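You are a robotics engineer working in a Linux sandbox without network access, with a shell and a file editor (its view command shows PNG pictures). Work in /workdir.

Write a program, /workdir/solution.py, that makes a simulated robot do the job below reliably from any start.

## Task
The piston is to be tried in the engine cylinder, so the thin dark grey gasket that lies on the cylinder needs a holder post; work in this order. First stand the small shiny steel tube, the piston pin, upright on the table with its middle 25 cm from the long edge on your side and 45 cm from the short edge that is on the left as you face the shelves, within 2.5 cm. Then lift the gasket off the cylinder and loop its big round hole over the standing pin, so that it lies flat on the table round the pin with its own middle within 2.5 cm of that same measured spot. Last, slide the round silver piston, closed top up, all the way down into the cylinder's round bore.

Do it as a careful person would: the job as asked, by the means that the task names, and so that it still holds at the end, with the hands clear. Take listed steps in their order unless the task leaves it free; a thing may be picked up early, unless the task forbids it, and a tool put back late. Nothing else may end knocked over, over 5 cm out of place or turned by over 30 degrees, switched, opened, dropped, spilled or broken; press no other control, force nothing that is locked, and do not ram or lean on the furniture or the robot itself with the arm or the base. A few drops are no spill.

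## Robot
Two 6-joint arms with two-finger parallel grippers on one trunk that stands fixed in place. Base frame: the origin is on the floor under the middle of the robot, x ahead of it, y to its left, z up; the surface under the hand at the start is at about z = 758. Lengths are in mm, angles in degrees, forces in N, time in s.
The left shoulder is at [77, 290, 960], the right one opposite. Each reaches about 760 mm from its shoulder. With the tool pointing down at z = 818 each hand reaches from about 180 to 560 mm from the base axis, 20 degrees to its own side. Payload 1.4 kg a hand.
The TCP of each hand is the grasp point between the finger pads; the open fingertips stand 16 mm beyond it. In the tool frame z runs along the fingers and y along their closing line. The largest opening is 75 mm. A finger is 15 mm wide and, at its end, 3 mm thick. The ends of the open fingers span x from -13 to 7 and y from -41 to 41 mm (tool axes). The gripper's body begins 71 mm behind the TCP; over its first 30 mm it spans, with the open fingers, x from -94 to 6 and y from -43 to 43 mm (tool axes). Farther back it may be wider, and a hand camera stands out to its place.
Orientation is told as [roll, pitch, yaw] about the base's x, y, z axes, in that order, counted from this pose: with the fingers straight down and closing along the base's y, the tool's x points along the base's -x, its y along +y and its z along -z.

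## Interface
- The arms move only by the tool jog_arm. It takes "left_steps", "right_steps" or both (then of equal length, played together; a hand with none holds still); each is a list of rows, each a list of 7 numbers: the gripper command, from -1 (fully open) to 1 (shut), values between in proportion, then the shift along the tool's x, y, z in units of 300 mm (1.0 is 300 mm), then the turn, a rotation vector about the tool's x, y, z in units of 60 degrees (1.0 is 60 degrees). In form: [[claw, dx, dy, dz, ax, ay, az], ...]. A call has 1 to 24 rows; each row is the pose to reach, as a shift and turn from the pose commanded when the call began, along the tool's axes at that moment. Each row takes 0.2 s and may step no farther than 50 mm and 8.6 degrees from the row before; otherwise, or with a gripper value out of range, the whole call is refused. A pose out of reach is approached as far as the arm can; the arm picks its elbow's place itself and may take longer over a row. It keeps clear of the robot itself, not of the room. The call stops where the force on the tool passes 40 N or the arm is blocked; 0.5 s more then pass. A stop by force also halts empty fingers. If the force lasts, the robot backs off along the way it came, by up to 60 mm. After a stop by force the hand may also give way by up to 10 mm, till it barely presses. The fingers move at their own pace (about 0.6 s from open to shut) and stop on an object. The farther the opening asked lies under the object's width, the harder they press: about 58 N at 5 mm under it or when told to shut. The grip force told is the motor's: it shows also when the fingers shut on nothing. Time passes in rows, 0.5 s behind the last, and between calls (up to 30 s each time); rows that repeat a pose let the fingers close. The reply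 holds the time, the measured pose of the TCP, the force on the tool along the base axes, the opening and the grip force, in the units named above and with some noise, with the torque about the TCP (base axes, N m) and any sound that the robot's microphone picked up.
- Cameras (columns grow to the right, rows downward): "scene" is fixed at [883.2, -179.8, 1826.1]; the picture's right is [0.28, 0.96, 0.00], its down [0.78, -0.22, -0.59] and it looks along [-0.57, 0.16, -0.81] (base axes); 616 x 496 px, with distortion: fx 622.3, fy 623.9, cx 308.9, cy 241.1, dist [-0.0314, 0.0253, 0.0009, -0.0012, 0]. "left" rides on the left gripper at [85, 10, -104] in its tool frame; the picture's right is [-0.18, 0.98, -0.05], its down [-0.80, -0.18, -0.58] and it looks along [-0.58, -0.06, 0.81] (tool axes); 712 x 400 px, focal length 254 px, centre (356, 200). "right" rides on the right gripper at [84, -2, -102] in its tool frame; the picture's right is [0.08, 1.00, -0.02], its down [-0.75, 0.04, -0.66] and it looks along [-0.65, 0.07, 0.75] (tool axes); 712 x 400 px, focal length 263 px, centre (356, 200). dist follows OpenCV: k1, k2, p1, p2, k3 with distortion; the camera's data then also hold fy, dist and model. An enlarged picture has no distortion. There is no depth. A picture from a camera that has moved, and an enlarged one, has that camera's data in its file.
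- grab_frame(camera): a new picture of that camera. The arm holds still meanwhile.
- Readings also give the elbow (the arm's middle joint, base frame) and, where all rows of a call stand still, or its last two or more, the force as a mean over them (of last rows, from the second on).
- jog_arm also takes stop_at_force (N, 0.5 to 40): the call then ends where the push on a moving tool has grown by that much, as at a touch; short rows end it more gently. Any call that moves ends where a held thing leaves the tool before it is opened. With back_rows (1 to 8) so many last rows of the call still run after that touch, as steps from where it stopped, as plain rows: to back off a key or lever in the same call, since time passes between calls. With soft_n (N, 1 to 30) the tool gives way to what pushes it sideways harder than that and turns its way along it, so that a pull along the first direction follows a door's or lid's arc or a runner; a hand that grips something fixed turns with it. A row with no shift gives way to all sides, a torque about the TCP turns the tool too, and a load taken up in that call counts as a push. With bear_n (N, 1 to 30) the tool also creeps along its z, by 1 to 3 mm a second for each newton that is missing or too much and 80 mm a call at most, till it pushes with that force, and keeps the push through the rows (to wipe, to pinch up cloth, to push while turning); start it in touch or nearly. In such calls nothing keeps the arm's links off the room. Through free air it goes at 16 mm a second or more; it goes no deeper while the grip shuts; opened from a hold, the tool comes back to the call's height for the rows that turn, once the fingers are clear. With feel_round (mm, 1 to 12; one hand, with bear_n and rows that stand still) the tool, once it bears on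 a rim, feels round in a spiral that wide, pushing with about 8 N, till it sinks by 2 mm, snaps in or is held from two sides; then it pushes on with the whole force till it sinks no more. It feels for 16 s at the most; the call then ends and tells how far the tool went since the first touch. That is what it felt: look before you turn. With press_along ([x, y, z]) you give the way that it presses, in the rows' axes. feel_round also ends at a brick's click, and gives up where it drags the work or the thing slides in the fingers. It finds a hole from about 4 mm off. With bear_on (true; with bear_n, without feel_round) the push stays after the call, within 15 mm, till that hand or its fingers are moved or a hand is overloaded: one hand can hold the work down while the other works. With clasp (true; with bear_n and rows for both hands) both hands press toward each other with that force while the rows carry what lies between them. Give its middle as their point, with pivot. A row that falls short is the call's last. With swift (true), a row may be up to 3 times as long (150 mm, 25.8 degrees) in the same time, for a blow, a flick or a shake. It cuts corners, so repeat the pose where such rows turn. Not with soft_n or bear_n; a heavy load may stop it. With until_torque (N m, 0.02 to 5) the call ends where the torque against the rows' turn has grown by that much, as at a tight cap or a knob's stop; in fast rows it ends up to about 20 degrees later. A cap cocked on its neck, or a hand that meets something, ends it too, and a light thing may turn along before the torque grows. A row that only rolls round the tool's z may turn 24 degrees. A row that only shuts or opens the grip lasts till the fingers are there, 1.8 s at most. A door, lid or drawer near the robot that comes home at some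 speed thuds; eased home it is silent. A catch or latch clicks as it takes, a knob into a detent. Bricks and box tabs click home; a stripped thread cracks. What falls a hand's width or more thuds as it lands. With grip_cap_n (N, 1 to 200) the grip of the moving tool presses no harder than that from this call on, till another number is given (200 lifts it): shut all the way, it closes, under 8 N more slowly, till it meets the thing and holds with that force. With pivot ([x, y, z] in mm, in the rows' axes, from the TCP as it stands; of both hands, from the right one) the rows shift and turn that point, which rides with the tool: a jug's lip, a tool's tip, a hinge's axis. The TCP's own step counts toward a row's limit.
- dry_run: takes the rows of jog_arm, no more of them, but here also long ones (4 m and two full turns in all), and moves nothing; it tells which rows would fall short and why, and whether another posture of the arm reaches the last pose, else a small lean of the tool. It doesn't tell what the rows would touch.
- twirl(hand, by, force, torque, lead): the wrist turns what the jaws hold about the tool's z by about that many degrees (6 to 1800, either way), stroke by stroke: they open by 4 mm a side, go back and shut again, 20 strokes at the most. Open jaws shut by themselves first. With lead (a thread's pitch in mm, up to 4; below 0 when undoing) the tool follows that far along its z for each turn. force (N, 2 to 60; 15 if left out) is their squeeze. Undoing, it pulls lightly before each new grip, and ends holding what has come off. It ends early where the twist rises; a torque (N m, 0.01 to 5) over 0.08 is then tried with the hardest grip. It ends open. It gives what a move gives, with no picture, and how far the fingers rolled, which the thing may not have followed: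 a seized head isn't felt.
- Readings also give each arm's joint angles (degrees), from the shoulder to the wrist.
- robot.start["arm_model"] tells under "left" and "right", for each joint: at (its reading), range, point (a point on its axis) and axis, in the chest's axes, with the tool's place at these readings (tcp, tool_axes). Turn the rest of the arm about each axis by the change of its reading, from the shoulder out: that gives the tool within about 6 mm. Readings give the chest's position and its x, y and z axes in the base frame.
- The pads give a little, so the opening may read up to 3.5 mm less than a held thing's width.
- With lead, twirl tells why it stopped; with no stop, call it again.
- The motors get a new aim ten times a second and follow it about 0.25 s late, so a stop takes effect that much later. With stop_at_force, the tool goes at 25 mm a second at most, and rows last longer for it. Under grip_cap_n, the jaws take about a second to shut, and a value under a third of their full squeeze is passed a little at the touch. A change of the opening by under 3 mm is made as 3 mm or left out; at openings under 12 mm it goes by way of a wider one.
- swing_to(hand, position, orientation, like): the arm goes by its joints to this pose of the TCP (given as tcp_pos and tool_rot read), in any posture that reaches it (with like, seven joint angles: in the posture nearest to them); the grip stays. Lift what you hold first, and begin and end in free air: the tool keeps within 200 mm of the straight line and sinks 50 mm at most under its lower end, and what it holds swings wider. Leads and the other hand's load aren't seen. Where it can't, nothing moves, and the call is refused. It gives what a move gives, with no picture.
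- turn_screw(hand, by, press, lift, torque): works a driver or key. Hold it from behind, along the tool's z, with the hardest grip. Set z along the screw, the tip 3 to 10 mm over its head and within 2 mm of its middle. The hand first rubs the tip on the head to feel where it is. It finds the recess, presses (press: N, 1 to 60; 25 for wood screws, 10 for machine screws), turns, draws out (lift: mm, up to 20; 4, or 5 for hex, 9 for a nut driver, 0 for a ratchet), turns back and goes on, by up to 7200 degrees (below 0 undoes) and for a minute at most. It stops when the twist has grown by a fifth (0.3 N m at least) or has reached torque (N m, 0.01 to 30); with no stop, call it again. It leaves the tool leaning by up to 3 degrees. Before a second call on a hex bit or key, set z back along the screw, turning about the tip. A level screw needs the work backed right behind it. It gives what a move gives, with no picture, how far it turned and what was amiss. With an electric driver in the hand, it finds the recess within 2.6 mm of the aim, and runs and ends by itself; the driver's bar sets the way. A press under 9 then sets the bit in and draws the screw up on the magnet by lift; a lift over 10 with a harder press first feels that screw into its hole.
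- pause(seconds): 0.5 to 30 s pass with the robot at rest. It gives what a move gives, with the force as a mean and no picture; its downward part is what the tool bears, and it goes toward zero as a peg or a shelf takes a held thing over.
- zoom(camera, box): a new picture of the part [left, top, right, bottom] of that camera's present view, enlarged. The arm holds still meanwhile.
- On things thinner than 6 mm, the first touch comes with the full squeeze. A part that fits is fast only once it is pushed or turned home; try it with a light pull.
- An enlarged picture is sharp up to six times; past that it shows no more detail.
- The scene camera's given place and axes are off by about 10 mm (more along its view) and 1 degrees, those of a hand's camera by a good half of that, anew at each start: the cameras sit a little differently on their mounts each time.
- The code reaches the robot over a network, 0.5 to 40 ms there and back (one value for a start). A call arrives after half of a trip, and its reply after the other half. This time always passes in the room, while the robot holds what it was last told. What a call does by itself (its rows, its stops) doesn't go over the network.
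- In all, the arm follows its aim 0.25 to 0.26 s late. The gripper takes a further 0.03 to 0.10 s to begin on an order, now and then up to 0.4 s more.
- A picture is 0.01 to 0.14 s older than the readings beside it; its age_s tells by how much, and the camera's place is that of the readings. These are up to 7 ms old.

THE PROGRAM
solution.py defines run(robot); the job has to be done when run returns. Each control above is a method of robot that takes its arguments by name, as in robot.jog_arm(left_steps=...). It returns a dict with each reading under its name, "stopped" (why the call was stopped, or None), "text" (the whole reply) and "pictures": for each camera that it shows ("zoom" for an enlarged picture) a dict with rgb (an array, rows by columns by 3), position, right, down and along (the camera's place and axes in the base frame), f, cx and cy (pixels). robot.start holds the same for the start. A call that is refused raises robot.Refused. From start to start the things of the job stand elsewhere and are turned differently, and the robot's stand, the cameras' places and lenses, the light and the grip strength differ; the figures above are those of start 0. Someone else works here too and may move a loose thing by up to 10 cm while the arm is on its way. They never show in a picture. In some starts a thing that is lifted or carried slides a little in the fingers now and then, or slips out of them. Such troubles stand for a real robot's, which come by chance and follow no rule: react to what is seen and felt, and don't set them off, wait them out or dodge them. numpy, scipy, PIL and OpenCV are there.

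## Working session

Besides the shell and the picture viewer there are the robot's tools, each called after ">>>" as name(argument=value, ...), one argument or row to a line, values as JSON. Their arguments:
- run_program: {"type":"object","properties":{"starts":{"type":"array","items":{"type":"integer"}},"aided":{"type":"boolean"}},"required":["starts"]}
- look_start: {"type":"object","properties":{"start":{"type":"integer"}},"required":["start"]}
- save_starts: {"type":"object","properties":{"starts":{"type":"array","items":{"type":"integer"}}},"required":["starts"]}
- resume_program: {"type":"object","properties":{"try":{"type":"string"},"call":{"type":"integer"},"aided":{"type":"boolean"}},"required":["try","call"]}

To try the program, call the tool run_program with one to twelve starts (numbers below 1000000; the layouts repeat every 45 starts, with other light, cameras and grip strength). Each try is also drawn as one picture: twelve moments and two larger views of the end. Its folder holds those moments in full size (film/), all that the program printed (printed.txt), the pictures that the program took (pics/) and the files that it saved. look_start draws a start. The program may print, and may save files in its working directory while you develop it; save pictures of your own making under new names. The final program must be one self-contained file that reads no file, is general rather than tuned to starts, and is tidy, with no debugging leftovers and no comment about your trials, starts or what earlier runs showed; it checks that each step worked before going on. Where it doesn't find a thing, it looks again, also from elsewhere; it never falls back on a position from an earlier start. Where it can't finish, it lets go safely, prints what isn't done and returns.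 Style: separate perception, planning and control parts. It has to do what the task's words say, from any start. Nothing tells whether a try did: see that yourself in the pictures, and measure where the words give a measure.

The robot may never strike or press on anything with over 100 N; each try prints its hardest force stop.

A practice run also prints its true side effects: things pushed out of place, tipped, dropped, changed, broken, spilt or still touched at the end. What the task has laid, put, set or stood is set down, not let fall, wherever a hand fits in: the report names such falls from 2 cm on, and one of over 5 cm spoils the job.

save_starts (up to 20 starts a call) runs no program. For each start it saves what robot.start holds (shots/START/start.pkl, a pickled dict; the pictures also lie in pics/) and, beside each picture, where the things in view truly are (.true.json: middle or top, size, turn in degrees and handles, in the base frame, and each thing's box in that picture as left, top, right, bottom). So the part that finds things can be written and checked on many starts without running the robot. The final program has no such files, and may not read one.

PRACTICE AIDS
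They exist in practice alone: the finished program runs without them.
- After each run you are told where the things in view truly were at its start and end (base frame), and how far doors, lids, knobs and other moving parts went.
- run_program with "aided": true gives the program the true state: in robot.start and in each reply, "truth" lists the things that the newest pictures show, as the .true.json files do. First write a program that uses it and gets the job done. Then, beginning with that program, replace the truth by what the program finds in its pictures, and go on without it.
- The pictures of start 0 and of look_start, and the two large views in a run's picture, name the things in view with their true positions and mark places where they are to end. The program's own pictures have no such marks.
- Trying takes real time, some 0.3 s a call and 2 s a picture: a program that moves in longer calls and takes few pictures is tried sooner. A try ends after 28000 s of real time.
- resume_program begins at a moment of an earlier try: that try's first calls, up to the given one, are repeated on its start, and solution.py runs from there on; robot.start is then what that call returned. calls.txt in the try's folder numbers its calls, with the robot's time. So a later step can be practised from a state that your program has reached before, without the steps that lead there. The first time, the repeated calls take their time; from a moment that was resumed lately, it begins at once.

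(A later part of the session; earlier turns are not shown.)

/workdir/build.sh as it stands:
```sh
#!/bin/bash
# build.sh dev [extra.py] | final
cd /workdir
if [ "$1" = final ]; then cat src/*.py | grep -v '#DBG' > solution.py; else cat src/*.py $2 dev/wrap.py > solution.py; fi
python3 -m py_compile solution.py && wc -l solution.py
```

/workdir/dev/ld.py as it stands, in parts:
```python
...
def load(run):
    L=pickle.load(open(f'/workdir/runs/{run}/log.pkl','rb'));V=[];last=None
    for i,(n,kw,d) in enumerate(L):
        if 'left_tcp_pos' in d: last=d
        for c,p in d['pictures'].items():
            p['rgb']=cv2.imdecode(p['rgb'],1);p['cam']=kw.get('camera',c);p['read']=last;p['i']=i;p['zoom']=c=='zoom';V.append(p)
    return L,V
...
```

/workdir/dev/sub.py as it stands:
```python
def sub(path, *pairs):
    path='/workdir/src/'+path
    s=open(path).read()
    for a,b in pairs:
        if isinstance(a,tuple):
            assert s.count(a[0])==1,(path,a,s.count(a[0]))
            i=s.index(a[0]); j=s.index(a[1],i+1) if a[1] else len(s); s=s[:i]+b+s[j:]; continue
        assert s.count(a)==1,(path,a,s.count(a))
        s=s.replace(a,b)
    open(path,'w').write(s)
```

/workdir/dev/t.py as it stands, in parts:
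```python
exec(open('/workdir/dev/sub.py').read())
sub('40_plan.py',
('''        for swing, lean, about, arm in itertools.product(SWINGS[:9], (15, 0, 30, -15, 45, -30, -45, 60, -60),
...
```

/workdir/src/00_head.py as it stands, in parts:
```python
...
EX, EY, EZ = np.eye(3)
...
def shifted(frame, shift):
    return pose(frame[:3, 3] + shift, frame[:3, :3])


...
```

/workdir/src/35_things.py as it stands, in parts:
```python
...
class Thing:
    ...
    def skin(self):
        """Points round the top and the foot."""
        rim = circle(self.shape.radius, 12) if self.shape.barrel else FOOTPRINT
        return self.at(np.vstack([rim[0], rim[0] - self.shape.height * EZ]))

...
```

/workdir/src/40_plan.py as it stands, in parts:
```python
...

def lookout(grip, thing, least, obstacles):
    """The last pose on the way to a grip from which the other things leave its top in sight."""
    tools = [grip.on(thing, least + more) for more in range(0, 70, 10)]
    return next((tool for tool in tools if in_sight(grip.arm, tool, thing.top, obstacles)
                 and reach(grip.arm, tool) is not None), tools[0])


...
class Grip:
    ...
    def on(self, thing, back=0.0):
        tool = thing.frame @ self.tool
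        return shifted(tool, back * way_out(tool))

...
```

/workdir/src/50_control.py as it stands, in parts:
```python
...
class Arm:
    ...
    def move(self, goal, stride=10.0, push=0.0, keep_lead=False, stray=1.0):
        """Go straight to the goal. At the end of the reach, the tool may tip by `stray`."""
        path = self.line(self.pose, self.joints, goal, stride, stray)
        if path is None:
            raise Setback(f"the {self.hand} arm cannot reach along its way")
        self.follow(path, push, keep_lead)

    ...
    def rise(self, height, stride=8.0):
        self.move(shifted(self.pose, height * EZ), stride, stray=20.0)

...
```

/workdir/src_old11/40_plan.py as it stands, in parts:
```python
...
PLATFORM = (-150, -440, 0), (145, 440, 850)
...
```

```bash
cd /workdir && cat src/55_bench.py src/60_job.py
```

```text
# ======================================================================================
# The bench: what is where
# ======================================================================================

PARKING = {"left": pose((230, 480, 1020), attitude(45, 10)),
           "right": pose((230, -480, 1020), attitude(-45, 10))}
WORK_AREA = (120, -400), (820, 480)
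PLAUSIBLE, LIKELY, CONVINCING = 0.4, 0.6, 0.7


def around(place, radius):
    return place[:2] - radius, place[:2] + radius


class Bench:
    """Knows where things are, moves the hands among them, and looks again when in doubt."""

    def __init__(self, robot):
        self.arms = [Arm(robot, hand) for hand in HANDS]
        self.cameras = Cameras(robot, self.arms)
        self.things, self.corner = {}, None
        self.measured, self.handled, self.missing = set(), set(), set()
        self.tours = 0

    @property
    def surveyed(self):
        return self.corner is not None and len(self.things) == 4

    @property
    def spot(self):
        return carry(self.corner, (SPOT_FROM_SHORT_EDGE, SPOT_FROM_LONG_EDGE, 0))

    @property
    def rests(self):
        """The heights of the table and of the cylinder's deck."""
        return TABLE_Z, TABLE_Z + self.things[CYLINDER].height

    def all_but(self, *shapes):
        return [thing for shape, thing in self.things.items() if shape not in shapes]

    def park(self, arm):
        if length(arm.position - PARKING[arm.hand][:3, 3]) > 60:
            arm.follow(route(arm, PARKING[arm.hand], self.all_but()))

    def go(self, arm, goal):
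        for other in self.arms:
            if other is not arm:
                self.park(other)
        arm.follow(route(arm, goal, self.all_but(arm.load and arm.load.shape)))

    def tour(self):
        """Wide views of the table from many places, which differ from tour to tour."""
        views, aside = [], 25 * bool(self.tours) * level(140.0 * self.tours)
        self.tours += 1
        for arm in self.arms:
            for goal in tour_poses(arm, aside):
                with contextlib.suppress(Setback):
                    self.go(arm, goal)
                    views.append(self.cameras.look(arm))
                    self.cameras.survey.add(views[-1])
        self.cameras.survey.polish()
        return views

    def survey(self):
        """Calibrate the hands, and find the table's corner and the things."""
        for arm in self.arms:
            self.cameras.find_fingers(arm)
        views = self.tour()
        if self.corner is None:
            self.corner = find_table_corner(views)
        for shape in (PIN, PISTON, GASKET):
            for thing in self.candidates(shape, views, WORK_AREA)[:1]:
                self.note(thing)
        if not self.surveyed:
            raise Setback("the table's edges and the parts do not all show")

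    def note(self, thing):
        """Keep a thing's place. Till the gasket is handled, it also tells the cylinder's."""
        self.things[thing.shape] = thing
        if (thing.shape is GASKET and GASKET not in self.handled and not thing.on_table
                and PISTON in self.things):
            deck = shifted(thing.frame, -thing.height * EZ)
            self.things[CYLINDER] = Thing(CYLINDER, deck, self.things[PISTON].scale)
        return thing

    def seen(self, shape):
        """The thing, provided that the last search for it has found it."""
        if shape in self.missing:
            raise Setback(f"the {shape.name} is not to be found")
        return self.things[shape]

    def at_rest(self, thing):
        """The thing level on the table or on the deck, if it is nearly so."""
        for z in self.rests:
            if thing.tilt < 8 and abs(thing.foot[2] - z) < 8:
                return thing.levelled.moved(pose((z + thing.height - thing.top[2]) * EZ))
        return thing

    def candidates(self, shape, views, region):
        """What looks like this shape in the views, the likeliest first."""
        if shape in self.measured:
            known = self.things[shape]
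            found = [replace(thing, stretch=known.stretch) for z in self.rests
                     for thing in search(shape, views, region, [(z + known.height, [known.scale])])]
            found += search_fallen(known, views, region) if shape in self.handled else []
        else:
            levels = usual_levels(shape, CYLINDER.height * (shape is GASKET))
            found = search(shape, views, region, levels)
        return strongest_apart([thing for thing in found if thing.support > PLAUSIBLE], 4)

    def look_closely(self, thing):
        """Wide views and close-ups of a thing from two sides, which change with each search."""
        place, wide, close = thing.skin.mean(0) + thing.height / 2 * thing.axis, [], []
        for swing in (35, 55, 20)[(self.tours - 1) % 3] * np.array([1, -1]):
            arm, goal = viewpoint(self.arms, place, self.all_but(), swing)
            self.go(arm, goal)
            wide.append(self.cameras.look(arm))
            self.cameras.survey.add(wide[-1])
            close.append(self.cameras.close_up(arm, thing.skin))
            close[-1].station = wide[-1].station
        return wide, close

    def measure(self, thing, views):
        """The thing fitted to close-ups; level unless it clearly fits better tilted."""
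        thing, new_pin = self.at_rest(thing), thing.shape is PIN and PIN not in self.measured
        guesses = [thing] + [scan(thing, view, 12) for view in views]
        found = best_supported(rated(fit(guess, views, shift=(5, 5, 2), size=0.04 * new_pin), views)
                               for guess in guesses)
        tilted = rated(fit(found, views, 5.0, shift=(5, 5, 5), tilt=6), views)
        dbg('MEASURE', thing.shape.name, found.top, found.top - thing.top, found.yaw, found.scale, found.support, faintest_circle(found, views), 'tilted', tilted.tilt, tilted.support)  #DBG
        if new_pin:
            return replace(found, stretch=(found.top[2] - TABLE_Z) / found.height)
        return tilted if tilted.support > found.support + 0.15 * thing.level else found

    def inspect(self, thing):
        """The thing as close looks show it, or None if they do not; and their wide views."""
        wide, close = self.look_closely(thing)
        if thing.shape is PISTON and in_bore(thing, self.things[CYLINDER]):
            cylinder = self.measure(self.things[CYLINDER], close)
            found = piston_in_bore(thing, cylinder, close)
            dbg('BORE', found.foot - cylinder.foot, found.tilt, found.support)  #DBG
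            if found.support > LIKELY:
                self.note(cylinder)
                return found, wide
        found = self.measure(thing, close)
        if found.support < CONVINCING or found.level and faintest_circle(found, close) < 0.3:
            return None, wide
        return with_tongues(found, close) if found.shape is PISTON and found.level else found, wide

    def find(self, shape):
        """Look where the thing was last seen, then round about, then over the whole table."""
        def first_confirmed(views, region):
            inspected = (self.inspect(guess)[0] for guess in self.candidates(shape, views, region))
            return next(filter(None, inspected), None)

        self.missing.add(shape)
        found, views = self.inspect(self.things[shape])
        found = (found or first_confirmed(views, around(self.things[shape].top, 190))
                 or first_confirmed(self.tour(), WORK_AREA))
        if found:
            self.missing.remove(shape)
            self.measured.add(shape)
            self.note(found)
        return found

    def free_places(self, thing):
        """Bare places on the table, off the spot and easy to reach, the nearest first."""
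        def suits(place):
            spans = [length((place - arm.linkage.points[0])[:2]) for arm in self.arms]
            return (carry(inverse(self.corner), place)[:2].min() > 70
                    and length(place - self.spot) > 170
                    and all(other.distance(place) > 85 for other in self.all_but(thing.shape))
                    and any(240 < span < 420 for span in spans))

        places = filter(suits, self.cameras.survey.bare_places(60))
        return sorted(places, key=lambda place: length(place - thing.top))[:24:4]

    def glance(self, arm, thing):
        """The thing as one close look from where the hand is shows it."""
        view = self.cameras.close_up(arm, thing.skin)
        others = self.all_but(thing.shape, arm.load and arm.load.shape)
        for other in hiding(others, view.eye, thing.foot) + ([arm.held] if arm.load else []):
            view.hide(other.skin, 6)
        found = refit(thing, view, (3, 3, 1.5), spin=4)
        dbg('GLANCE', thing.shape.name, found.top, found.top - thing.top, found.yaw, found.support)  #DBG
        if found.support < LIKELY:
            raise Setback(f"the {thing.shape.name} is not where it was")
        return self.note(found)

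    def check_hold(self, arm):
        """Feel that the load is there, and look how it sits unless the fingers hide it."""
        if not arm.holds:
            raise Setback(f"the {arm.load.shape.name} has left the fingers")
        if arm.load.shape is PIN:
            return None
        view = self.cameras.close_up(arm, arm.held.skin)
        held = refit(arm.held, view, (3, 3, 3), spin=10)
        tilted = refit(held, view, (6, 6, 6), tilt=6, spin=10)
        if held.shape is PISTON and held.support < CONVINCING:
            tilted = clearest([tilted, *slipped_places(arm.held, arm.pose, view)], [view])
        elif max(held.support, tilted.support) < CONVINCING:
            tilted = refit(arm.held, view, (9, 9, 9), tilt=22, spin=22, starts=150)
        dbg('HOLD', held.shape.name, held.top - arm.held.top, held.yaw - arm.held.yaw, held.support, 'tilted', tilted.top - arm.held.top, (tilted.axis - held.axis)[:2] * 57.3, tilted.support)  #DBG
        if tilted.support > held.support + (-0.05 if held.shape is PISTON else 0.08):
            held = tilted
        made_out = held.support > 0.5
        arm.load = held.moved(inverse(arm.pose)) if made_out else replace(arm.load, support=0)
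        return view


# ======================================================================================
# The job
# ======================================================================================

class Handler:
    """Picks things up, puts them down and slides them, checking each move by sight and touch."""

    def __init__(self, bench):
        self.bench = bench
        self.taken = None

    def approach(self, grip, thing, within):
        """Bring the fingers to just above the thing, looking again on the way."""
        bench, arm, outward = self.bench, grip.arm, way_out(grip.on(thing))
        under_tool = carry(thing.frame, [grip.tool[:3, 3] * [1, 1, 0]])
        near = thing.skin if thing.shape.barrel else under_tool
        depth = (near @ outward).max() - (fingertips(grip.on(thing)) @ outward).min()
        arm.tried.append(grip.on(thing))
        arm.set_opening(grip.opening)
        bench.go(arm, lookout(grip, thing, depth + 20, bench.all_but(thing.shape)))
        thing = bench.glance(arm, thing)
        arm.settle(grip.on(thing, depth + 5), within)
        bench.handled.add(thing.shape)
        return thing

    def pick_up(self, thing, grip):
        """Take the thing and lift it a little."""
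        arm, name = grip.arm, thing.shape.name
        thing = self.approach(grip, thing, np.clip((grip.opening - grip.width) / 20, 0.7, 1.5))
        if thing.shape is GASKET and thing.on_table:
            arm.move(grip.on(thing, -3), 3.0)
            arm.press(-7 * EZ)
        else:
            arm.move(grip.on(thing), 6.0)
            if arm.miss(grip.on(thing))[2] < -1.5:
                arm.lower(grip.on(thing))
            if arm.miss(grip.on(thing))[2] < -4.5:
                raise Setback(f"the fingers do not get round the {name}")
        arm.set_opening(0, grip.squeeze)
        if abs(arm.opening - grip.width + 1) > 4.5:
            raise Setback(f"the fingers have not closed on the {name}")
        aside = carry(inverse(arm.pose) @ grip.on(thing), PAD_END)[1]
        arm.load = thing.moved(pose(-aside * EY) @ inverse(arm.pose))
        self.taken = thing, grip
        arm.rise(20, 4.0)
        self.check_grip(grip)

    def check_grip(self, grip):
        """Look how the load sits. A piston that has slid far would swivel or fall."""
        view, pad = self.bench.check_hold(grip.arm), carry(grip.tool, PAD_END)
        slid = length(carry(grip.slip, pad) - pad) > 9 or angle_between(grip.slip[:3, 2], EZ) > 12
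        if grip.arm.load.shape is PISTON and (slid or not grip.arm.load.support):
            raise Setback("the piston has slid in the fingers")
        return view

    def put_down(self, arm, target):
        """Carry the load over the target and lower it till it rests there."""
        clear = 18 + PIN.height * 1.1 * (target.shape is GASKET)
        self.bench.go(arm, arm.placing(target, clear))
        self.bench.check_hold(arm)
        lowest = min(fingertips(arm.placing(target, 0))[:, 2].min() - TABLE_Z, 0)
        arm.settle(arm.placing(target, 7 - lowest), 2.0)
        arm.lower(arm.placing(target, -10), 2.5)
        self.let_go(arm, max(clear, 50))
        self.bench.note(target)

    def transfer(self, name, options):
        thing, grip, target = best_transfer(name, options)
        self.pick_up(thing, grip)
        self.put_down(grip.arm, target)

    def stand(self, thing, places):
        """Stand the pin or the piston at one of the places, or else lay it where that is easier."""
        bench, others = self.bench, self.bench.all_but(thing.shape)
        grips = pin_grips if thing.shape is PIN else piston_grips
        ends = [thing, thing.flipped] if thing.shape is PIN and not thing.level else [thing]

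        def options(targets):
            return (option for end in ends
                    for option in transfers(end, grips(bench.arms, end), targets, others))

        righting = easiest(options(upright_at(places, others)))
        if righting[0] or thing.level:
            self.transfer(thing.shape.name, [righting])
        else:
            self.transfer(thing.shape.name, options(lying_at(bench.free_places(thing), others)))

    def set_aside(self, thing):
        places = self.bench.free_places(thing)
        if thing.shape is GASKET:
            self.transfer_gasket(upright_at(places, self.bench.all_but(GASKET), -GASKET_MIDDLE[0]))
        else:
            self.stand(thing, places)

    def let_go(self, arm, rise):
        """Ease the strain, open the fingers a little and draw them away upward."""
        wider = 26 if arm.load and arm.load.shape is PIN else 12
        if arm.load:
            self.bench.note(arm.held)
        arm.load = None
        arm.press(0.0)
        arm.set_opening(arm.opening + wider)
        arm.rise(rise)

    def put_back(self, arm):
        """Put the load down as it was taken, or else as it hangs, or else right where it is."""
        thing, grip = self.taken
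        for target in (thing, arm.load.moved(grip.on(thing)).lowered_to(thing.bottom)):
            with contextlib.suppress(Setback):
                if arm.holds:
                    self.put_down(arm, target)
        if arm.holds:
            arm.lower(arm.placing(arm.held.lowered_to(TABLE_Z), -5))

    def free_hands(self):
        """Put back what is still held, and bring the fingers clear."""
        for arm in self.bench.arms:
            with contextlib.suppress(Setback):
                if arm.holds:
                    self.put_back(arm)
            if arm.load and not arm.holds:
                self.bench.note(arm.held.lowered_to(TABLE_Z))
                arm.load = None
            with contextlib.suppress(Setback):
                if arm.load or arm.position[2] < TABLE_Z + 160:
                    self.let_go(arm, 50)

    def transfer_gasket(self, targets):
        """Slide the gasket to where the fingers can take it, and carry it to a target."""
        bench = self.bench
        gasket, cylinder, walls = bench.things[GASKET], bench.things[CYLINDER], GASKET_WALLS

        def options(walls, way=np.zeros(3)):
            slid = bench.things[GASKET].moved(pose(way))
            return transfers(slid, gasket_grips(bench.arms, slid, walls), targets,
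                             bench.all_but(GASKET), 70)

        def merit(walls, way):
            room, choice = easiest(options(walls, way))
            if not room:
                return 0.0
            return 300 + 50 * room - angle_between(choice[1].tool[:3, 2], -EZ) - length(way)

        def free(way):
            return all(stands_free(gasket.moved(pose(part)), bench.all_but(GASKET))
                       for part in np.linspace(way / 4, way, 4))

        if gasket.level and not gasket.on_table:
            wall = max((180, 135, -135),
                       key=lambda wall: merit([wall], overhang(gasket, cylinder, wall)))
            walls = [wall]
            for slides in itertools.count():
                way = overhang(bench.things[GASKET], bench.things[CYLINDER], wall)
                dbg('SLIDE', wall, way)  #DBG
                if way @ level(bench.things[GASKET].yaw + wall) < 6:
                    break
                if slides == 3:
                    raise Setback("the gasket does not slide")
                self.slide_gasket(way, cylinder.at(GASKET_MIDDLE))
        elif gasket.on_table and not easiest(options(walls))[0]:
            ways = [span * level(yaw) for span in (40, 80, 130) for yaw in range(0, 360, 30)]
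            way = max(filter(free, ways), default=-40 * EX,
                      key=lambda way: merit(walls, way) or -way[0])
            self.slide_gasket(way, gasket.top + 3 * way)
        gasket, grip, target = best_transfer("gasket", options(walls))
        self.pick_up_squarely(gasket, grip)
        self.put_down(grip.arm, target)

    def pick_up_squarely(self, gasket, grip):
        """The gasket twists, and then works loose, in pads that are off its wall's middle."""
        arm, along_wall = grip.arm, np.cross(EZ, grip.tool[:3, 1])
        self.pick_up(gasket, grip)
        for _ in range(2):
            gasket, slip = self.bench.things[GASKET], grip.slip
            if length(turn_vector(slip[:3, :3])) < 5.5 or gasket.on_table or not gasket.level:
                return
            dbg('REGRIP', turn_vector(slip[:3, :3]), slip[:3, 3] @ along_wall)  #DBG
            arm.move(grip.on(gasket), 4.0)
            self.let_go(arm, 25)
            grip = replace(grip, tool=shifted(grip.tool, -(slip[:3, 3] @ along_wall) * along_wall))
            self.pick_up(self.bench.at_rest(self.bench.things[GASKET].levelled), grip)

    def slide_gasket(self, way, over):
        """Press the shut fingertips on the gasket and draw it along."""
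        bench, gasket = self.bench, self.bench.things[GASKET]
        options = transfers(gasket, sliding_touches(bench.arms, gasket, way, over),
                            lambda *_: [gasket.moved(pose(way))], bench.all_but(GASKET), 25)
        touch = best_transfer("gasket", options)[1]
        arm = touch.arm
        gasket = self.approach(touch, gasket, 2.0)
        arm.move(touch.on(gasket, -4), 3.0)
        start = arm.pose
        arm.press(-6 * EZ)
        push, goal = -6 * EZ, shifted(arm.pose, 1.1 * way)
        for _ in range(6):
            arm.move(goal, 3.0, push, stray=5)
            miss = arm.miss(goal) * [1, 1, 0]
            if length(miss) < 3 or arm.miss(goal)[2] > 6:
                break
            push = push + 0.13 * miss
        moved = -arm.miss(start) * [1, 1, 0]
        arm.press(-3 * EZ)
        arm.press(0.0)
        arm.move(shifted(start, moved + 25 * EZ), stray=10)
        view = bench.cameras.close_up(arm, bench.note(gasket.moved(pose(0.9 * moved))).skin)
        found = search(GASKET, [view], around(gasket.top + moved / 2, 60 + length(way) / 2),
                       [(gasket.top[2], [gasket.scale])])
        dbg('SLID', [(t.top - gasket.top, t.support) for t in found[:1]])  #DBG
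        if not found or found[0].support < PLAUSIBLE:
            raise Setback("the gasket is out of sight")
        bench.note(found[0])

    def work_piston_in(self, grip, aside):
        """One try at the bore. If it fails, the piston is held just above it again."""
        bench, arm = self.bench, grip.arm
        arm.settle(Entry(arm, bench.things[CYLINDER]).tool(11), 2.5)
        view = self.check_grip(grip)
        arm.load = with_tongues(arm.held, [view]).moved(inverse(arm.pose))
        entry = Entry(arm, bench.glance(arm, bench.things[CYLINDER]), aside)
        say = lambda t: dbg('ENTRY', t, (arm.held.foot - entry.mouth) @ turn(entry.way * EZ), entry.tilt, wrapped(entry.way))  #DBG
        arm.settle(entry.hovering(9), 1.5)
        arm.trace(entry.dipping())
        say('dip')  #DBG
        entry.take_touch()
        arm.trace(entry.rolling(entry.TILT - 2))
        say('lean')  #DBG
        for _ in range(3):
            arm.trace(entry.rolling(-1))
            bench.check_hold(arm)
            say('roll')  #DBG
            if entry.depth > 3.5 or entry.tilt < 0.5:
                break
        stalls = 0
        while entry.depth > 1.5 and entry.finger_room > 3 and stalls < 3:
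            before = entry.depth
            arm.trace(entry.wobbling(1.5 + stalls / 2))
            if entry.depth < before + 1:
                stalls += 1
                bench.check_hold(arm)
            say('wobble')  #DBG
        arm.press(0.0)
        if entry.depth > PAST_TONGUES:
            return True
        for _ in range(3):
            if entry.depth > 1.5:
                arm.trace(entry.wobbling(1.5, downward=-1))
        arm.move(entry.tool(11), 4.0, stray=10)
        return False

    def push_piston_home(self, piston):
        """Press on the middle of a piston that has stuck on its way down."""
        bench = self.bench
        below_deck = bench.things[CYLINDER].top[2] - piston.top[2]
        piston = piston.levelled
        sunk = piston.moved(pose(min(below_deck - 8, -5) * EZ))
        options = transfers(piston, touches(bench.arms, piston, [piston.top]), lambda *_: [sunk],
                            bench.all_but(PISTON, CYLINDER))
        touch = best_transfer("piston", options)[1]
        arm, above = touch.arm, touch.on(piston, max(below_deck, 0) + 20)
        arm.set_opening(0)
        bench.go(arm, above)
        arm.settle(touch.on(piston, 5), 1.5)
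        for force in (4, 8, 16):
            if not arm.lower(touch.on(sunk)):
                break
            arm.press(-force * EZ)
            arm.press(0.0)
        arm.move(above, 6.0, stray=10)


class Job:
    """The three steps, each with its check."""

    ROUNDS, REPEATS = 24, 5

    def __init__(self, robot):
        self.bench = Bench(robot)
        self.handler = Handler(self.bench)
        self.steps = {"stand the pin on the spot": (self.pin_stands, self.stand_pin),
                      "loop the gasket over the pin": (self.gasket_is_looped, self.loop_gasket),
                      "slide the piston into the bore": (self.piston_is_home, self.insert_piston)}
        self.undone = list(self.steps)
        self.gasket_laid = False

    def work(self):
        """Do the first step that is not seen to be done, till all of them are."""
        setbacks = []
        for _ in range(self.ROUNDS):
            try:
                if not self.bench.surveyed:
                    self.bench.survey()
                self.undone = list(self.steps)
                while self.undone and self.steps[self.undone[0]][0]():
                    self.undone.pop(0)
                dbg('UNDONE', self.undone[:1])  #DBG
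                if not self.undone:
                    return
                self.steps[self.undone[0]][1]()
            except Setback as setback:
                print(f"Setback: {setback}.")
                dbg('SETBACK', setback)  #DBG
                self.handler.free_hands()
                setbacks.append(str(setback))
                if setbacks.count(str(setback)) == self.REPEATS:
                    return

    def finish(self):
        self.handler.free_hands()
        for arm in sorted(self.bench.arms, key=lambda arm: -arm.position[2]):
            with contextlib.suppress(Setback):
                self.bench.park(arm)
        print("Not done: " + "; ".join(self.undone) + "." if self.undone else "The job is done.")

    def off_spot(self, place):
        return length((place - self.bench.spot)[:2])

    def pin_stands(self):
        pin = self.bench.find(PIN)
        return pin and pin.on_table and self.off_spot(pin.top) < 0.55 * SPOT_TOLERANCE

    def stand_pin(self):
        bench, self.gasket_laid = self.bench, False
        for shape in (GASKET, PISTON):
            thing = bench.find(shape) if shape in bench.handled else bench.things.get(shape)
            if thing and thing.bottom < TABLE_Z + 30 and (
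                    thing.distance(bench.spot) < 55 or not stands_free(bench.things[PIN], [thing])):
                return self.handler.set_aside(thing)
        return self.handler.stand(bench.seen(PIN), [bench.spot])

    def gasket_is_looped(self):
        gasket, pin = self.bench.find(GASKET), self.bench.seen(PIN)
        return (gasket and self.gasket_laid and gasket.on_table
                and length((gasket.top - pin.top)[:2]) < gasket.radius
                and self.off_spot(gasket.at(GASKET_MIDDLE)) < 0.7 * SPOT_TOLERANCE)

    def loop_gasket(self):
        """The pin ends between the middle of the gasket's hole and the middle of its outline."""
        pin = self.bench.seen(PIN)
        self.bench.seen(GASKET)
        self.gasket_laid = False
        place = np.r_[(pin.top + self.bench.spot)[:2] / 2, TABLE_Z]
        self.handler.transfer_gasket(upright_at([place], self.bench.all_but(GASKET),
                                                offset=-0.7 * GASKET_MIDDLE[0]))
        self.gasket_laid = True

    def piston_is_home(self):
        piston, cylinder = self.bench.find(PISTON), self.bench.things[CYLINDER]
        return piston and in_bore(piston, cylinder) and piston.foot[2] < cylinder.foot[2] + 5

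    def insert_piston(self):
        bench, handler = self.bench, self.handler
        piston, cylinder = bench.seen(PISTON), bench.things[CYLINDER]
        if in_bore(piston, cylinder) and piston.foot[2] < cylinder.top[2] - PAST_TONGUES:
            return handler.push_piston_home(piston)
        if not piston.on_table:
            return handler.set_aside(piston)
        bench.find(CYLINDER)
        mouth = bench.seen(CYLINDER).top
        target = replace(piston, frame=pose(mouth + (piston.height - 8) * EZ))
        options = transfers(piston, piston_grips(bench.arms, piston),
                            lambda grip, _: turned(grip, target, mouth), bench.all_but(PISTON), 26)
        direct = easiest(options)
        if not direct[0]:
            return handler.set_aside(piston)
        _, grip, target = best_transfer("piston", [direct])
        handler.pick_up(piston, grip)
        bench.go(grip.arm, grip.arm.placing(target, 26))
        for aside in (0, 0, 0, 90):
            if handler.work_piston_in(grip, aside):
                return handler.let_go(grip.arm, 40)
            if angle_between(grip.slip[:3, 2], EZ) > 6:
                break
        raise Setback("the piston does not enter the bore")


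def run(robot):
    job = Job(robot)
    try:
        job.work()
    except Exception as error:
        print(f"Stopped by an unforeseen error: {error!r}.")
        dbg(_tb.format_exc())  #DBG
    job.finish()
```

```bash
cd /workdir && cat src/50_control.py && ls runs | tail -12 && cat dev/lg.sh dev/res.py
```

```text
# ======================================================================================
# Control
# ======================================================================================

class Arm:
    """Moves one hand to true poses.

    Each joint is a spring with friction between its aim and its angle. So an aim leads its joint
    by the friction's lag in the direction of travel, and by what a load or a push takes.
    """

    FRICTION_LAG = np.array([0.14, 0.6, 0.42, 0.24, 0.3, 0.28])
    STIFFNESS = np.radians([80e3, 80e3, 80e3, 10e3, 10e3, 10e3])

    def __init__(self, robot, hand):
        self.robot, self.hand = robot, hand
        self.linkage = Linkage(robot.start, hand)
        self.true = TrueArm(self.linkage, robot.start["pictures"][hand])
        self.joints = self.aim = self.linkage.home
        self.play, self.strain = np.zeros((2, 6))
        self.opening = self.asked_opening = MAX_OPENING
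        self.load = None
        self.barred, self.tried = [], []

    @property
    def pose(self):
        return self.true.tool(self.joints, self.play)

    @property
    def position(self):
        return self.pose[:3, 3]

    @property
    def posture(self):
        return Posture(self.joints, self.play, self.opening)

    @property
    def holds(self):
        """Whether the load is still between the fingers."""
        return self.load is not None and self.opening > 5

    @property
    def held(self):
        """The load, which is kept in the tool frame, as it is in the world."""
        return self.load.moved(self.pose)

    @property
    def work_point(self):
        """The point in the tool frame that is steered and that pushes."""
        return self.load.foot if self.load else PAD_END

    def placing(self, target, above):
        """The tool pose that has the load this far above the target."""
        return shifted(target.frame @ inverse(self.load.frame), above * EZ)

    def play_rows(self, aims, **options):
        """Command a run of joint aims, a row or more to each, and take in the readings."""
        aims = [aim for ends in zip([self.aim] + aims, aims) for aim in self.split(*ends)]
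        for first in range(0, len(aims), 24):
            batch = aims[first:first + 24]
            origin = inverse(self.linkage.forward(self.aim))
            claw = 1 - 2 * self.asked_opening / MAX_OPENING
            steps = [origin @ self.linkage.forward(aim) for aim in batch]
            rows = [np.r_[claw, step[:3, 3] / 300, turn_vector(step[:3, :3]) / 60].tolist()
                    for step in steps]
            try:
                reply = self.robot.jog_arm(**{self.hand + "_steps": rows}, **options)
            except self.robot.Refused as refusal:
                raise Setback(f"a move was refused ({refusal})") from refusal
            self.take_readings(reply, batch)
            if reply["stopped"]:
                self.regain_aim()
                raise Setback(f"the {self.hand} arm stopped ({reply['stopped']})")
            if "out of reach" in reply["text"]:
                self.barred.append(self.joints)
                self.regain_aim()
                raise Setback(f"the {self.hand} arm fell short of its aim")

    def regain_aim(self):
        """A call that ends early leaves the aim unknown: set it anew to where the arm is."""
        tool = self.linkage.forward(self.joints)
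        angles = Rotation.from_matrix(tool[:3, :3] @ TOOL_DOWN).as_euler("xyz", degrees=True)
        self.aim, self.strain = self.joints, np.zeros(6)
        with contextlib.suppress(self.robot.Refused):
            reply = self.robot.swing_to(hand=self.hand, position=tool[:3, 3].tolist(),
                                        orientation=angles.tolist(),
                                        like=np.insert(self.joints, 2, 0).tolist())
            self.take_readings(reply, [self.aim])

    def split(self, start, end):
        """The aims that lead from one to the next in steps that a row can take."""
        change = difference(self.linkage.forward(end), self.linkage.forward(start))
        if length(change[:3]) < 46 and length(change[3:]) < 8:
            return [end]
        return self.split(start, (start + end) / 2) + self.split((start + end) / 2, end)

    def take_readings(self, reply, aims):
        rotation = Rotation.from_euler("xyz", reply[self.hand + "_tool_rot"], degrees=True)
        read = pose(reply[self.hand + "_tcp_pos"], rotation.as_matrix() @ TOOL_DOWN)
        told = np.array(reply[self.hand + "_joint angles"])[Linkage.JOINTS]
        joints = self.linkage.solve(read, told, slack=20.0)
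        joints = told if joints is None else joints
        lag, passing = self.FRICTION_LAG, self.joints
        load_lead = self.lead_for(joints)
        for aim in np.array(aims[:-1]).reshape(-1, 6) - load_lead:
            following = np.clip(passing, aim - lag, aim + lag)
            self.play = np.clip(self.play + passing - following, -TrueArm.PLAY, TrueArm.PLAY)
            passing = following
        self.play = np.clip(self.play + passing - joints, -TrueArm.PLAY, TrueArm.PLAY)
        self.joints, self.aim = joints, aims[-1]
        self.opening = reply[self.hand + "_width"]
        dbg('  ', self.hand[0], reply['time'], carry(self.pose, self.work_point), 'lead', self.aim - joints, 'F', np.array(reply[self.hand + "_ft_force"]), 'w', self.opening, reply[self.hand + '_gripper_force'], reply['stopped'] or '')  #DBG

    def lead_for(self, joints, push=0.0):
        """How far the aims must lead the joints to bear the load and to push with a force (N)."""
        tool, points, axes = self.linkage.chain(joints)
        force = push + (self.load.weight if self.load else 0.0) * EZ
        return np.cross(axes, carry(tool, self.work_point) - points) @ force / self.STIFFNESS

    def line(self, start, seed, goal, stride, stray):
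        """Joint angles along a straight line, one set to a row; None if it leaves the reach."""
        change, path = difference(goal, start), [seed]
        count = int(np.ceil(max(length(change[:3]) / stride, length(change[3:]) * 4 / stride, 1)))
        for i in range(count):
            waypoint = nudged(start, change * (i + 1) / count)
            path.append(self.true.solve(waypoint, path[-1], self.play, slack=2.0, stray=stray))
            if path[-1] is None:
                return None
        return path[1:]

    def follow(self, path, push=0.0, keep_lead=False):
        """Go through the joint angles. With keep_lead, the lead that is unaccounted for stays."""
        extra = keep_lead * (self.aim - self.joints - self.strain - self.lead_for(self.joints))
        aims = []
        pushes = np.broadcast_to(push, (len(path), 3))
        for before, joints, push in zip([self.joints] + path, path, pushes):
            share = np.clip(np.abs(joints - before) / 0.15, 0, 1) ** 2
            sliding = 0.85 * self.FRICTION_LAG * np.sign(joints - before)
            self.strain = self.strain + share * (sliding - self.strain)
            aims.append(joints + self.strain + self.lead_for(joints, push) + extra)
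        self.play_rows(aims + aims[-1:] * 2)

    def move(self, goal, stride=10.0, push=0.0, keep_lead=False, stray=1.0):
        """Go straight to the goal. At the end of the reach, the tool may tip by `stray`."""
        path = self.line(self.pose, self.joints, goal, stride, stray)
        if path is None:
            raise Setback(f"the {self.hand} arm cannot reach along its way")
        self.follow(path, push, keep_lead)

    def trace(self, course):
        """Go through pairs of tool pose and push."""
        path = [self.joints]
        for goal, _ in course:
            path.append(self.true.solve(goal, path[-1], self.play, slack=2.0, stray=3.0))
            if path[-1] is None:
                raise Setback(f"the {self.hand} arm cannot reach along its way")
        self.follow(path[1:], [push for _, push in course])

    def rise(self, height, stride=8.0):
        self.move(shifted(self.pose, height * EZ), stride, stray=20.0)

    def press(self, push=0.0):
        """Stay in place and ease the push up, or down, to this force."""
        self.strain = np.zeros(6)
        pressing = self.joints + self.lead_for(self.joints, push)
        self.play_rows(list(np.linspace(self.aim, pressing, 5)))

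    def miss(self, goal):
        return carry(goal, self.work_point) - carry(self.pose, self.work_point)

    def settle(self, goal, within=0.6):
        """Go to the goal. The wrist, which sticks the least, takes out the last level error."""
        self.move(goal, 6.0)
        for _ in range(3):
            if length(self.miss(goal)) > 3:
                self.move(goal, 4.0, keep_lead=True)
        for _ in range(6):
            miss = self.miss(goal)[:2]
            dbg('     miss', self.miss(goal), difference(goal, self.pose)[3:])  #DBG
            if length(miss) < within:
                break
            tool, points, axes = self.linkage.chain(self.joints)
            slopes = joint_slopes(carry(tool, self.work_point), points, axes)[:2, 3:5]
            step = np.r_[0, 0, 0, damped_step(slopes, miss, 0.3), 0]
            resting = self.joints + self.lead_for(self.joints)
            way = np.sign(step) * (np.abs(step) > 0.08)
            self.strain = way * np.maximum(way * (self.aim - resting), 0.6 * self.FRICTION_LAG)
            self.play_rows([resting + self.strain + 0.8 * step] * 2)

    def lower(self, goal, step=3.0):
        """Go down to the goal by steps. True if the hand is held up before it gets there."""
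        shortfall = 0.0
        for _ in range(40):
            left = -self.miss(goal)[2]
            if left < 1 or shortfall > 3.5:
                break
            next_left = max(left - step, 0)
            self.move(shifted(goal, next_left * EZ), 3.0, keep_lead=True)
            behind = -self.miss(goal)[2] - next_left
            shortfall = shortfall + behind if behind > 0.6 * (left - next_left) else 0.0
        return shortfall > 3.5

    def set_opening(self, opening, squeeze=200.0):
        self.asked_opening = float(np.clip(opening, 0, MAX_OPENING))
        self.play_rows([self.aim] * 3, grip_cap_n=squeeze)


class Cameras:
    """Takes pictures with the hands' cameras and gives them their true poses."""

    def __init__(self, robot, arms):
        self.robot = robot
        self.survey = Survey({arm.hand: arm.true for arm in arms})

    def view(self, arm, picture):
        station = Station(arm.hand, picture, arm.posture)
        self.survey.place(station)
        view = View(station, picture)
        view.hide_platform()
        for hull in gripper_hulls(arm.opening):
            view.hide(carry(station.pose @ arm.true.tool_in_camera, hull), 3)
        return view

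    def find_fingers(self, arm):
        picture = self.robot.start["pictures"][arm.hand]
        view = View(Station(arm.hand, picture), picture)
        arm.true.tool_in_camera = find_fingers(view, arm.true.stated_mount)

    def look(self, arm):
        return self.view(arm, self.robot.grab_frame(camera=arm.hand)["pictures"][arm.hand])

    def close_up(self, arm, points, margin=15.0):
        """An enlarged picture of the points, as far as they are in view."""
        wide = self.robot.start["pictures"][arm.hand]
        size = np.array(wide["rgb"].shape[1::-1])
        local = carry(inverse(arm.true.camera(arm.posture)), points)
        depth = np.maximum(local[:, 2:], 20) / wide["f"]
        low = ((local[:, :2] - margin) / depth).min(0) + (wide["cx"], wide["cy"])
        high = ((local[:, :2] + margin) / depth).max(0) + (wide["cx"], wide["cy"])
        half = size / 2 * np.clip(((high - low) / size).max(), 1 / 5, 1)
        middle = np.clip((low + high) / 2, half, size - half)
        box = np.r_[middle - half, middle + half].round().astype(int).tolist()
        return self.view(arm, self.robot.zoom(camera=arm.hand, box=box)["pictures"]["zoom"])


061_start40
062_start40
063_start35
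064_start35
065_start130
065_start131
065_start35
065_start40
065_start41
065_start80
065_start85
065_start86
#!/bin/bash
# lg.sh RUN first [last] : arm lines shortened
grep -v cand /workdir/runs/$1/dbg.txt | awk -v a=$2 -v b=${3:-9999} '$1>=a && $1<=b' | grep -v '^ ' | grep -v ' miss ' | sed -E 's/ lead \[[^]]*\]//; s/ +/ /g; s/\[ /[/g; s/ \]/]/g; s/([0-9]{3}\.[0-9])[0-9]/\1/g' | cut -c1-170
"""res.py RUNNO : outcome by the last truth of aided runs"""
import sys,pickle,glob,os,re,numpy as np
for r in sorted(glob.glob(f'/workdir/runs/{int(sys.argv[1]):03d}_*'),key=lambda r:int(r.split('start')[1])):
    if not os.path.exists(r+'/log.pkl'): print(r,'no log'); continue
    L=pickle.load(open(r+'/log.pkl','rb')); T={}; F={}
    for n,k,d in L:
        for t in d.get('truth',[]): T[t['name']]=t; F.setdefault(t['name'],t)
    if len(T)<5: print(r,'no truth'); continue
    t=T['folding table top']; a=np.radians(t['yaw']); R=np.array([[np.cos(a),-np.sin(a)],[np.sin(a),np.cos(a)]])
    c=np.array(t.get('centre') or t['top']); goal=c[:2]+R@[-455,-205]
    g=lambda n:np.array(T[n]['centre'])
    txt=open(r+'/dbg.txt').read()
    print(os.path.basename(r),len(L)-1,'pin',((g('wrist pin')[:2]-goal)@R).round(),T['wrist pin']['tilt'],'gasket',((g('steel head gasket')[:2]-goal)@R).round(),T['steel head gasket']['tilt'],
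      'piston',(g('piston')-g('engine cylinder')).round(),'cyl',(g('engine cylinder')-F['engine cylinder']['centre'])[:2],T['engine cylinder']['yaw']-F['engine cylinder']['yaw'],'dips',txt.count('ENTRY dip'),'plans',''.join(m[2] if m!='gasket' else 'g' for m in re.findall(r'PLAN (\w+)',txt)),'setb',txt.count('SETBACK'))
```

```bash
cd /workdir && grep -n "PLATFORM\|def box_distance" -A3 src/00_head.py src/10_view.py | head -70; ls runs/065* -d; grep -v "^call\|jog_arm\|grab_frame\|zoom" runs/065*35*/dbg.txt | cut -c1-200 | sed -n 1,5p
```

```text
src/00_head.py:23:PLATFORM = np.array([(-150, -440, 0), (162, 440, 860)])
src/00_head.py-24-HANDS = ("left", "right")
src/00_head.py-25-MAX_OPENING = 75.0
src/00_head.py-26-EX, EY, EZ = np.eye(3)
--
src/00_head.py:111:def box_distance(points, low, high):
src/00_head.py-112-    """Distance of points from an upright box; negative inside."""
src/00_head.py-113-    beyond = np.maximum(low - points, points - high)
src/00_head.py-114-    return length(np.maximum(beyond, 0)) + np.minimum(beyond.max(-1), 0)
--
src/10_view.py:74:        edge = PLATFORM[1] + (3, 0, 8) - self.eye
src/10_view.py-75-        if edge[0] > 0:
src/10_view.py-76-            rays = self.rays(np.indices(self.free.shape[::-1]).T)
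src/10_view.py-77-            self.free[rays @ np.cross(edge, EY) < 0] = 0
runs/065_start130
runs/065_start131
runs/065_start35
runs/065_start40
runs/065_start41
runs/065_start80
runs/065_start85
runs/065_start86
0 TRUTH {'st pin': ([478.0, 117.0, 778.0], 85.0, 0), 'gasket': ([352.0, -163.0, 829.0], -95.0, 0), 'piston': ([205.0, -111.0, 775.0], 25.0, 0), 'linder': ([353.0, -152.0, 791.0], -95.0, 0)}
0 fingers [-9.82  1.51 14.16 -0.45 -0.07  0.12] [0.85]
0 fingers [  3.88  -3.65 -11.53   0.2    0.07  -0.11] [1.]
1    r 3.9 [ 231.63 -479.29 1004.77] lead [-0.66  0.59 -0.54 -0.27 -0.46 -0.68] F [-1.4  2.  -1.4] w 75.0 0.1 
2    l 6.9 [328.51 250.48 964.18] lead [ 0.34  0.38 -0.47  0.09 -0.05  0.47] F [-4.9  1.1 -2.4] w 75.0 0.0 
```

```bash
cd /workdir && grep -E "PLAN|SETBACK|HOLD|GLANCE|ENTRY|UNDONE" runs/065_start35/dbg.txt | sed -E 's/ +/ /g' | cut -c1-200 | awk '$1>130'
```

```text
144 UNDONE ['slide the piston into the bore']
150 PLAN piston right room 1.0 lean -0.0 swing -40.0 0.0 firm 1.0
153 GLANCE piston [ 204.17 -110.69 799.95] [ 0.98 1.01 -0.67] 115.26 0.82
158 HOLD piston [ 0.13 -0.14 0.9 ] -0.09 0.39 tilted [ 2.11 -0.09 -0.08] [ 0.81 -0.49] 0.42
158 SETBACK the piston has slid in the fingers
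160 HOLD piston [-0.09 -0.25 0.78] 1.22 0.36 tilted [ 2.81 -0.16 -0.41] [ 1.61 -0.62] 0.35
195 UNDONE ['slide the piston into the bore']
201 PLAN piston right room 1.0 lean -0.0 swing -40.0 0.0 firm 1.0
204 GLANCE piston [ 204.74 -111.33 800.16] [ 0.42 0.4 -0.3 ] -154.92 0.84
210 HOLD piston [ 1.26 0.25 -0.41] 0.63 0.46 tilted [-0.51 0.23 0.87] [0.03 0.65] 0.41
210 SETBACK the piston has slid in the fingers
212 HOLD piston [-0.66 -0.13 0.67] -0.4 0.29 tilted [ 0.34 -0.72 -0.03] [ 0.15 -1.19] 0.32
248 UNDONE ['slide the piston into the bore']
254 PLAN piston right room 1.0 lean -0.0 swing -60.0 0.0 firm 1.0
257 GLANCE piston [ 204.75 -112.37 800.5 ] [ 0.64 0.11 -0.04] -155.06 0.75
263 HOLD piston [-2.01 0.13 1.46] -3.89 0.33 tilted [ 2.51 -0.22 -0.95] [1.09 0.06] 0.38
263 SETBACK the piston has slid in the fingers
265 HOLD piston [-1.02 0.13 1.26] 0.64 0.33 tilted [ 0.49 -0.05 0.94] [ 1.35 -0.17] 0.32
299 UNDONE ['slide the piston into the bore']
305 PLAN piston right room 1.0 lean -0.0 swing -60.0 0.0 firm 1.0
308 GLANCE piston [ 204.86 -112.07 801.36] [0.44 0.37 0.51] -154.88 0.84
313 HOLD piston [ 0.04 -11.38 -1.59] -0.66 0.16 tilted [-16.83 1.98 -6.94] [-9.64 1.46] 0.21
313 SETBACK the piston has slid in the fingers
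315 HOLD piston [ -1.76 -16.04 0.32] -6.39 0.14 tilted [ 39.93 -5.65 -10.42] [24.73 -0.92] 0.38
350 UNDONE ['slide the piston into the bore']
356 PLAN piston right room 0.5 lean -0.0 swing -60.0 0.0 firm 1.0
359 GLANCE piston [ 201.27 -112.04 799.71] [ 1.04 0.1 -0.88] -61.55 0.5
359 SETBACK the piston is not where it was
385 UNDONE ['slide the piston into the bore']
391 PLAN piston right room 0.33 lean -0.0 swing -60.0 0.0 firm 1.0
394 GLANCE piston [ 198.8 -115.24 801.48] [-0.45 0.74 1.14] -61.18 0.52
394 SETBACK the piston is not where it was
420 UNDONE ['slide the piston into the bore']
426 PLAN piston right room 0.26 lean -15.0 swing -50.0 40.0 firm 1.0
429 GLANCE piston [ 197.93 -115.98 801.97] [-1.67 -3.17 1.25] -61.49 0.96
439 HOLD piston [ 0.67 0.06 -1.12] -0.23 0.95 tilted [ 0.82 0.05 -0.69] [ 1.42 -0.01] 1.0
442 HOLD piston [-0.55 -1.5 -0.51] 5.79 0.95 tilted [-0.48 -1.21 -1.64] [-0.82 -2.04] 0.99
443 GLANCE cylinder [ 350.22 -153.93 834.21] [-0.41 -0.73 1.07] -95.47 0.95
445 ENTRY dip [-4.14 0.47 -2.86] 7.19 -172.53
446 ENTRY lean [ 1.39 0.01 -2.02] 4.79 -172.53
448 HOLD piston [-0.26 0.01 0.14] 0.16 0.97 tilted [-0.25 0.11 -0.36] [-0.33 -0.92] 0.95
448 ENTRY roll [ 0.4 -0.99 -3.26] -0.65 -172.53
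449 ENTRY wobble [ -1.43 -4.26 -13.14] 0.59 -172.53
450 ENTRY wobble [ -2.78 -4.87 -20.34] 0.77 -172.53
451 ENTRY wobble [ -3.25 -5.56 -28.23] 0.84 -172.53
452 ENTRY wobble [ -3.82 -6.24 -31.73] 0.92 -172.53
478 UNDONE []
```

```bash
cd /workdir && cp -r src src_old12 && python3 - <<'E'
exec(open('dev/sub.py').read())
sub('40_plan.py',
('''def lookout(grip, thing, least, obstacles):
    """The last pose on the way to a grip from which the other things leave its top in sight."""
    tools = [grip.on(thing, least + more) for more in range(0, 70, 10)]
''','''def off_platform(thing):
    """The shift up and ahead that lets a hand over this thing see it past the platform's edge."""
    return np.clip(PLATFORM[1, 0] + 45 - thing.skin[:, 0].min(), 0, 45) * np.array([0.6, 0, 1.6])


def lookout(grip, thing, least, obstacles):
    """The last pose on the way to a grip from which the other things leave its top in sight."""
    tools = [shifted(grip.on(thing, least + more), off_platform(thing))
             for more in range(0, 70, 10)]
'''))
sub('60_job.py',
('''        arm.rise(20, 4.0)
''','''        arm.move(shifted(arm.pose, 20 * EZ + off_platform(thing)), 4.0, stray=20.0)
'''))
E
grep -n "\.rise(" src/*.py; ./build.sh dev
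```

```text
src/60_job.py:103:        arm.rise(rise)
2643 solution.py
```

```bash
cd /workdir && python3 - <<'E'
exec(open('dev/sub.py').read())
sub('50_control.py',
('''    def rise(self, height, stride=8.0):
        self.move(shifted(self.pose, height * EZ), stride, stray=20.0)
''','''    def move_by(self, shift, stride):
        self.move(shifted(self.pose, shift), stride, stray=20.0)
'''))
sub('60_job.py',
('arm.move(shifted(arm.pose, 20 * EZ + off_platform(thing)), 4.0, stray=20.0)','arm.move_by(20 * EZ + off_platform(thing), 4.0)'),
('arm.rise(rise)','arm.move_by(rise * EZ, 8.0)'))
E
./build.sh dev; python3 - <<'E'
import json,glob,os
for n in range(42):
    T={}
    for f in glob.glob(f'/workdir/shots/{n}/pics/*.true.json'):
        d=json.load(open(f))
        for t in (d if isinstance(d,list) else d.get('things',d)): T[t['name']]=t
    print(n,{k[-6:]:[round(x) for x in (T[k].get('centre') or T[k]['top'])[:2]] for k in ('wrist pin','piston','engine cylinder') if k in T})
E
```

```text
2643 solution.py
0 {'st pin': [491, 84], 'piston': [257, -20], 'linder': [354, -150]}
1 {'st pin': [534, 172], 'piston': [221, -44], 'linder': [414, -105]}
2 {'st pin': [601, 271], 'piston': [270, 47], 'linder': [495, -5]}
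3 {'st pin': [568, 140], 'piston': [274, -42], 'linder': [500, -163]}
4 {'st pin': [728, 71], 'piston': [408, -41], 'linder': [572, -152]}
5 {'st pin': [633, 35], 'piston': [433, -142], 'linder': [607, -84]}
6 {'st pin': [643, 97], 'piston': [272, -107], 'linder': [518, -75]}
7 {'st pin': [559, 77], 'piston': [428, -216], 'linder': [495, -35]}
8 {'st pin': [670, 195], 'piston': [435, -16], 'linder': [639, -96]}
9 {'st pin': [518, 128], 'piston': [273, -184], 'linder': [451, -90]}
10 {'st pin': [570, 122], 'piston': [413, -22], 'linder': [540, -181]}
11 {'st pin': [675, 301], 'piston': [302, 98], 'linder': [548, 41]}
12 {'st pin': [615, -74], 'piston': [368, -176], 'linder': [556, -187]}
13 {'st pin': [607, 188], 'piston': [272, 44], 'linder': [513, -17]}
14 {'st pin': [642, 228], 'piston': [364, -5], 'linder': [558, -46]}
15 {'st pin': [466, -24], 'piston': [226, -102], 'linder': [430, -173]}
16 {'st pin': [550, 21], 'piston': [258, -123], 'linder': [408, -90]}
17 {'st pin': [612, 130], 'piston': [371, -154], 'linder': [583, -131]}
18 {'st pin': [549, 2], 'piston': [287, -17], 'linder': [408, -79]}
19 {'st pin': [536, 105], 'piston': [252, 3], 'linder': [543, -18]}
20 {'st pin': [461, 62], 'piston': [313, -93], 'linder': [487, -42]}
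21 {}
22 {'st pin': [699, 123], 'piston': [413, -18], 'linder': [524, -128]}
23 {'st pin': [706, 200], 'piston': [392, 121], 'linder': [517, -12]}
24 {'st pin': [556, -6], 'piston': [308, -152], 'linder': [626, -128]}
25 {'st pin': [455, 119], 'piston': [297, -134], 'linder': [508, -6]}
26 {'st pin': [626, 93], 'piston': [311, -20], 'linder': [574, -25]}
27 {'st pin': [433, 128], 'piston': [481, -226], 'linder': [515, -41]}
28 {'st pin': [488, 178], 'piston': [240, -85], 'linder': [356, -48]}
29 {'st pin': [736, 45], 'piston': [429, -69], 'linder': [603, -190]}
30 {'st pin': [534, -26], 'piston': [256, -105], 'linder': [437, -81]}
31 {'st pin': [671, 26], 'piston': [515, -35], 'linder': [632, -152]}
32 {'st pin': [566, 260], 'piston': [320, 76], 'linder': [466, -36]}
33 {}
34 {}
35 {'st pin': [478, 117], 'piston': [205, -111], 'linder': [353, -152]}
36 {'st pin': [462, 89], 'piston': [364, 65], 'linder': [528, -54]}
37 {'st pin': [517, 109], 'piston': [262, 11], 'linder': [508, -80]}
38 {'st pin': [710, -106], 'piston': [403, -116], 'linder': [522, -156]}
39 {'st pin': [575, 156], 'piston': [397, -179], 'linder': [563, -77]}
40 {'st pin': [687, -102], 'piston': [476, -272], 'linder': [591, -159]}
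41 {'st pin': [764, -98], 'piston': [376, -235], 'linder': [567, -216]}
```

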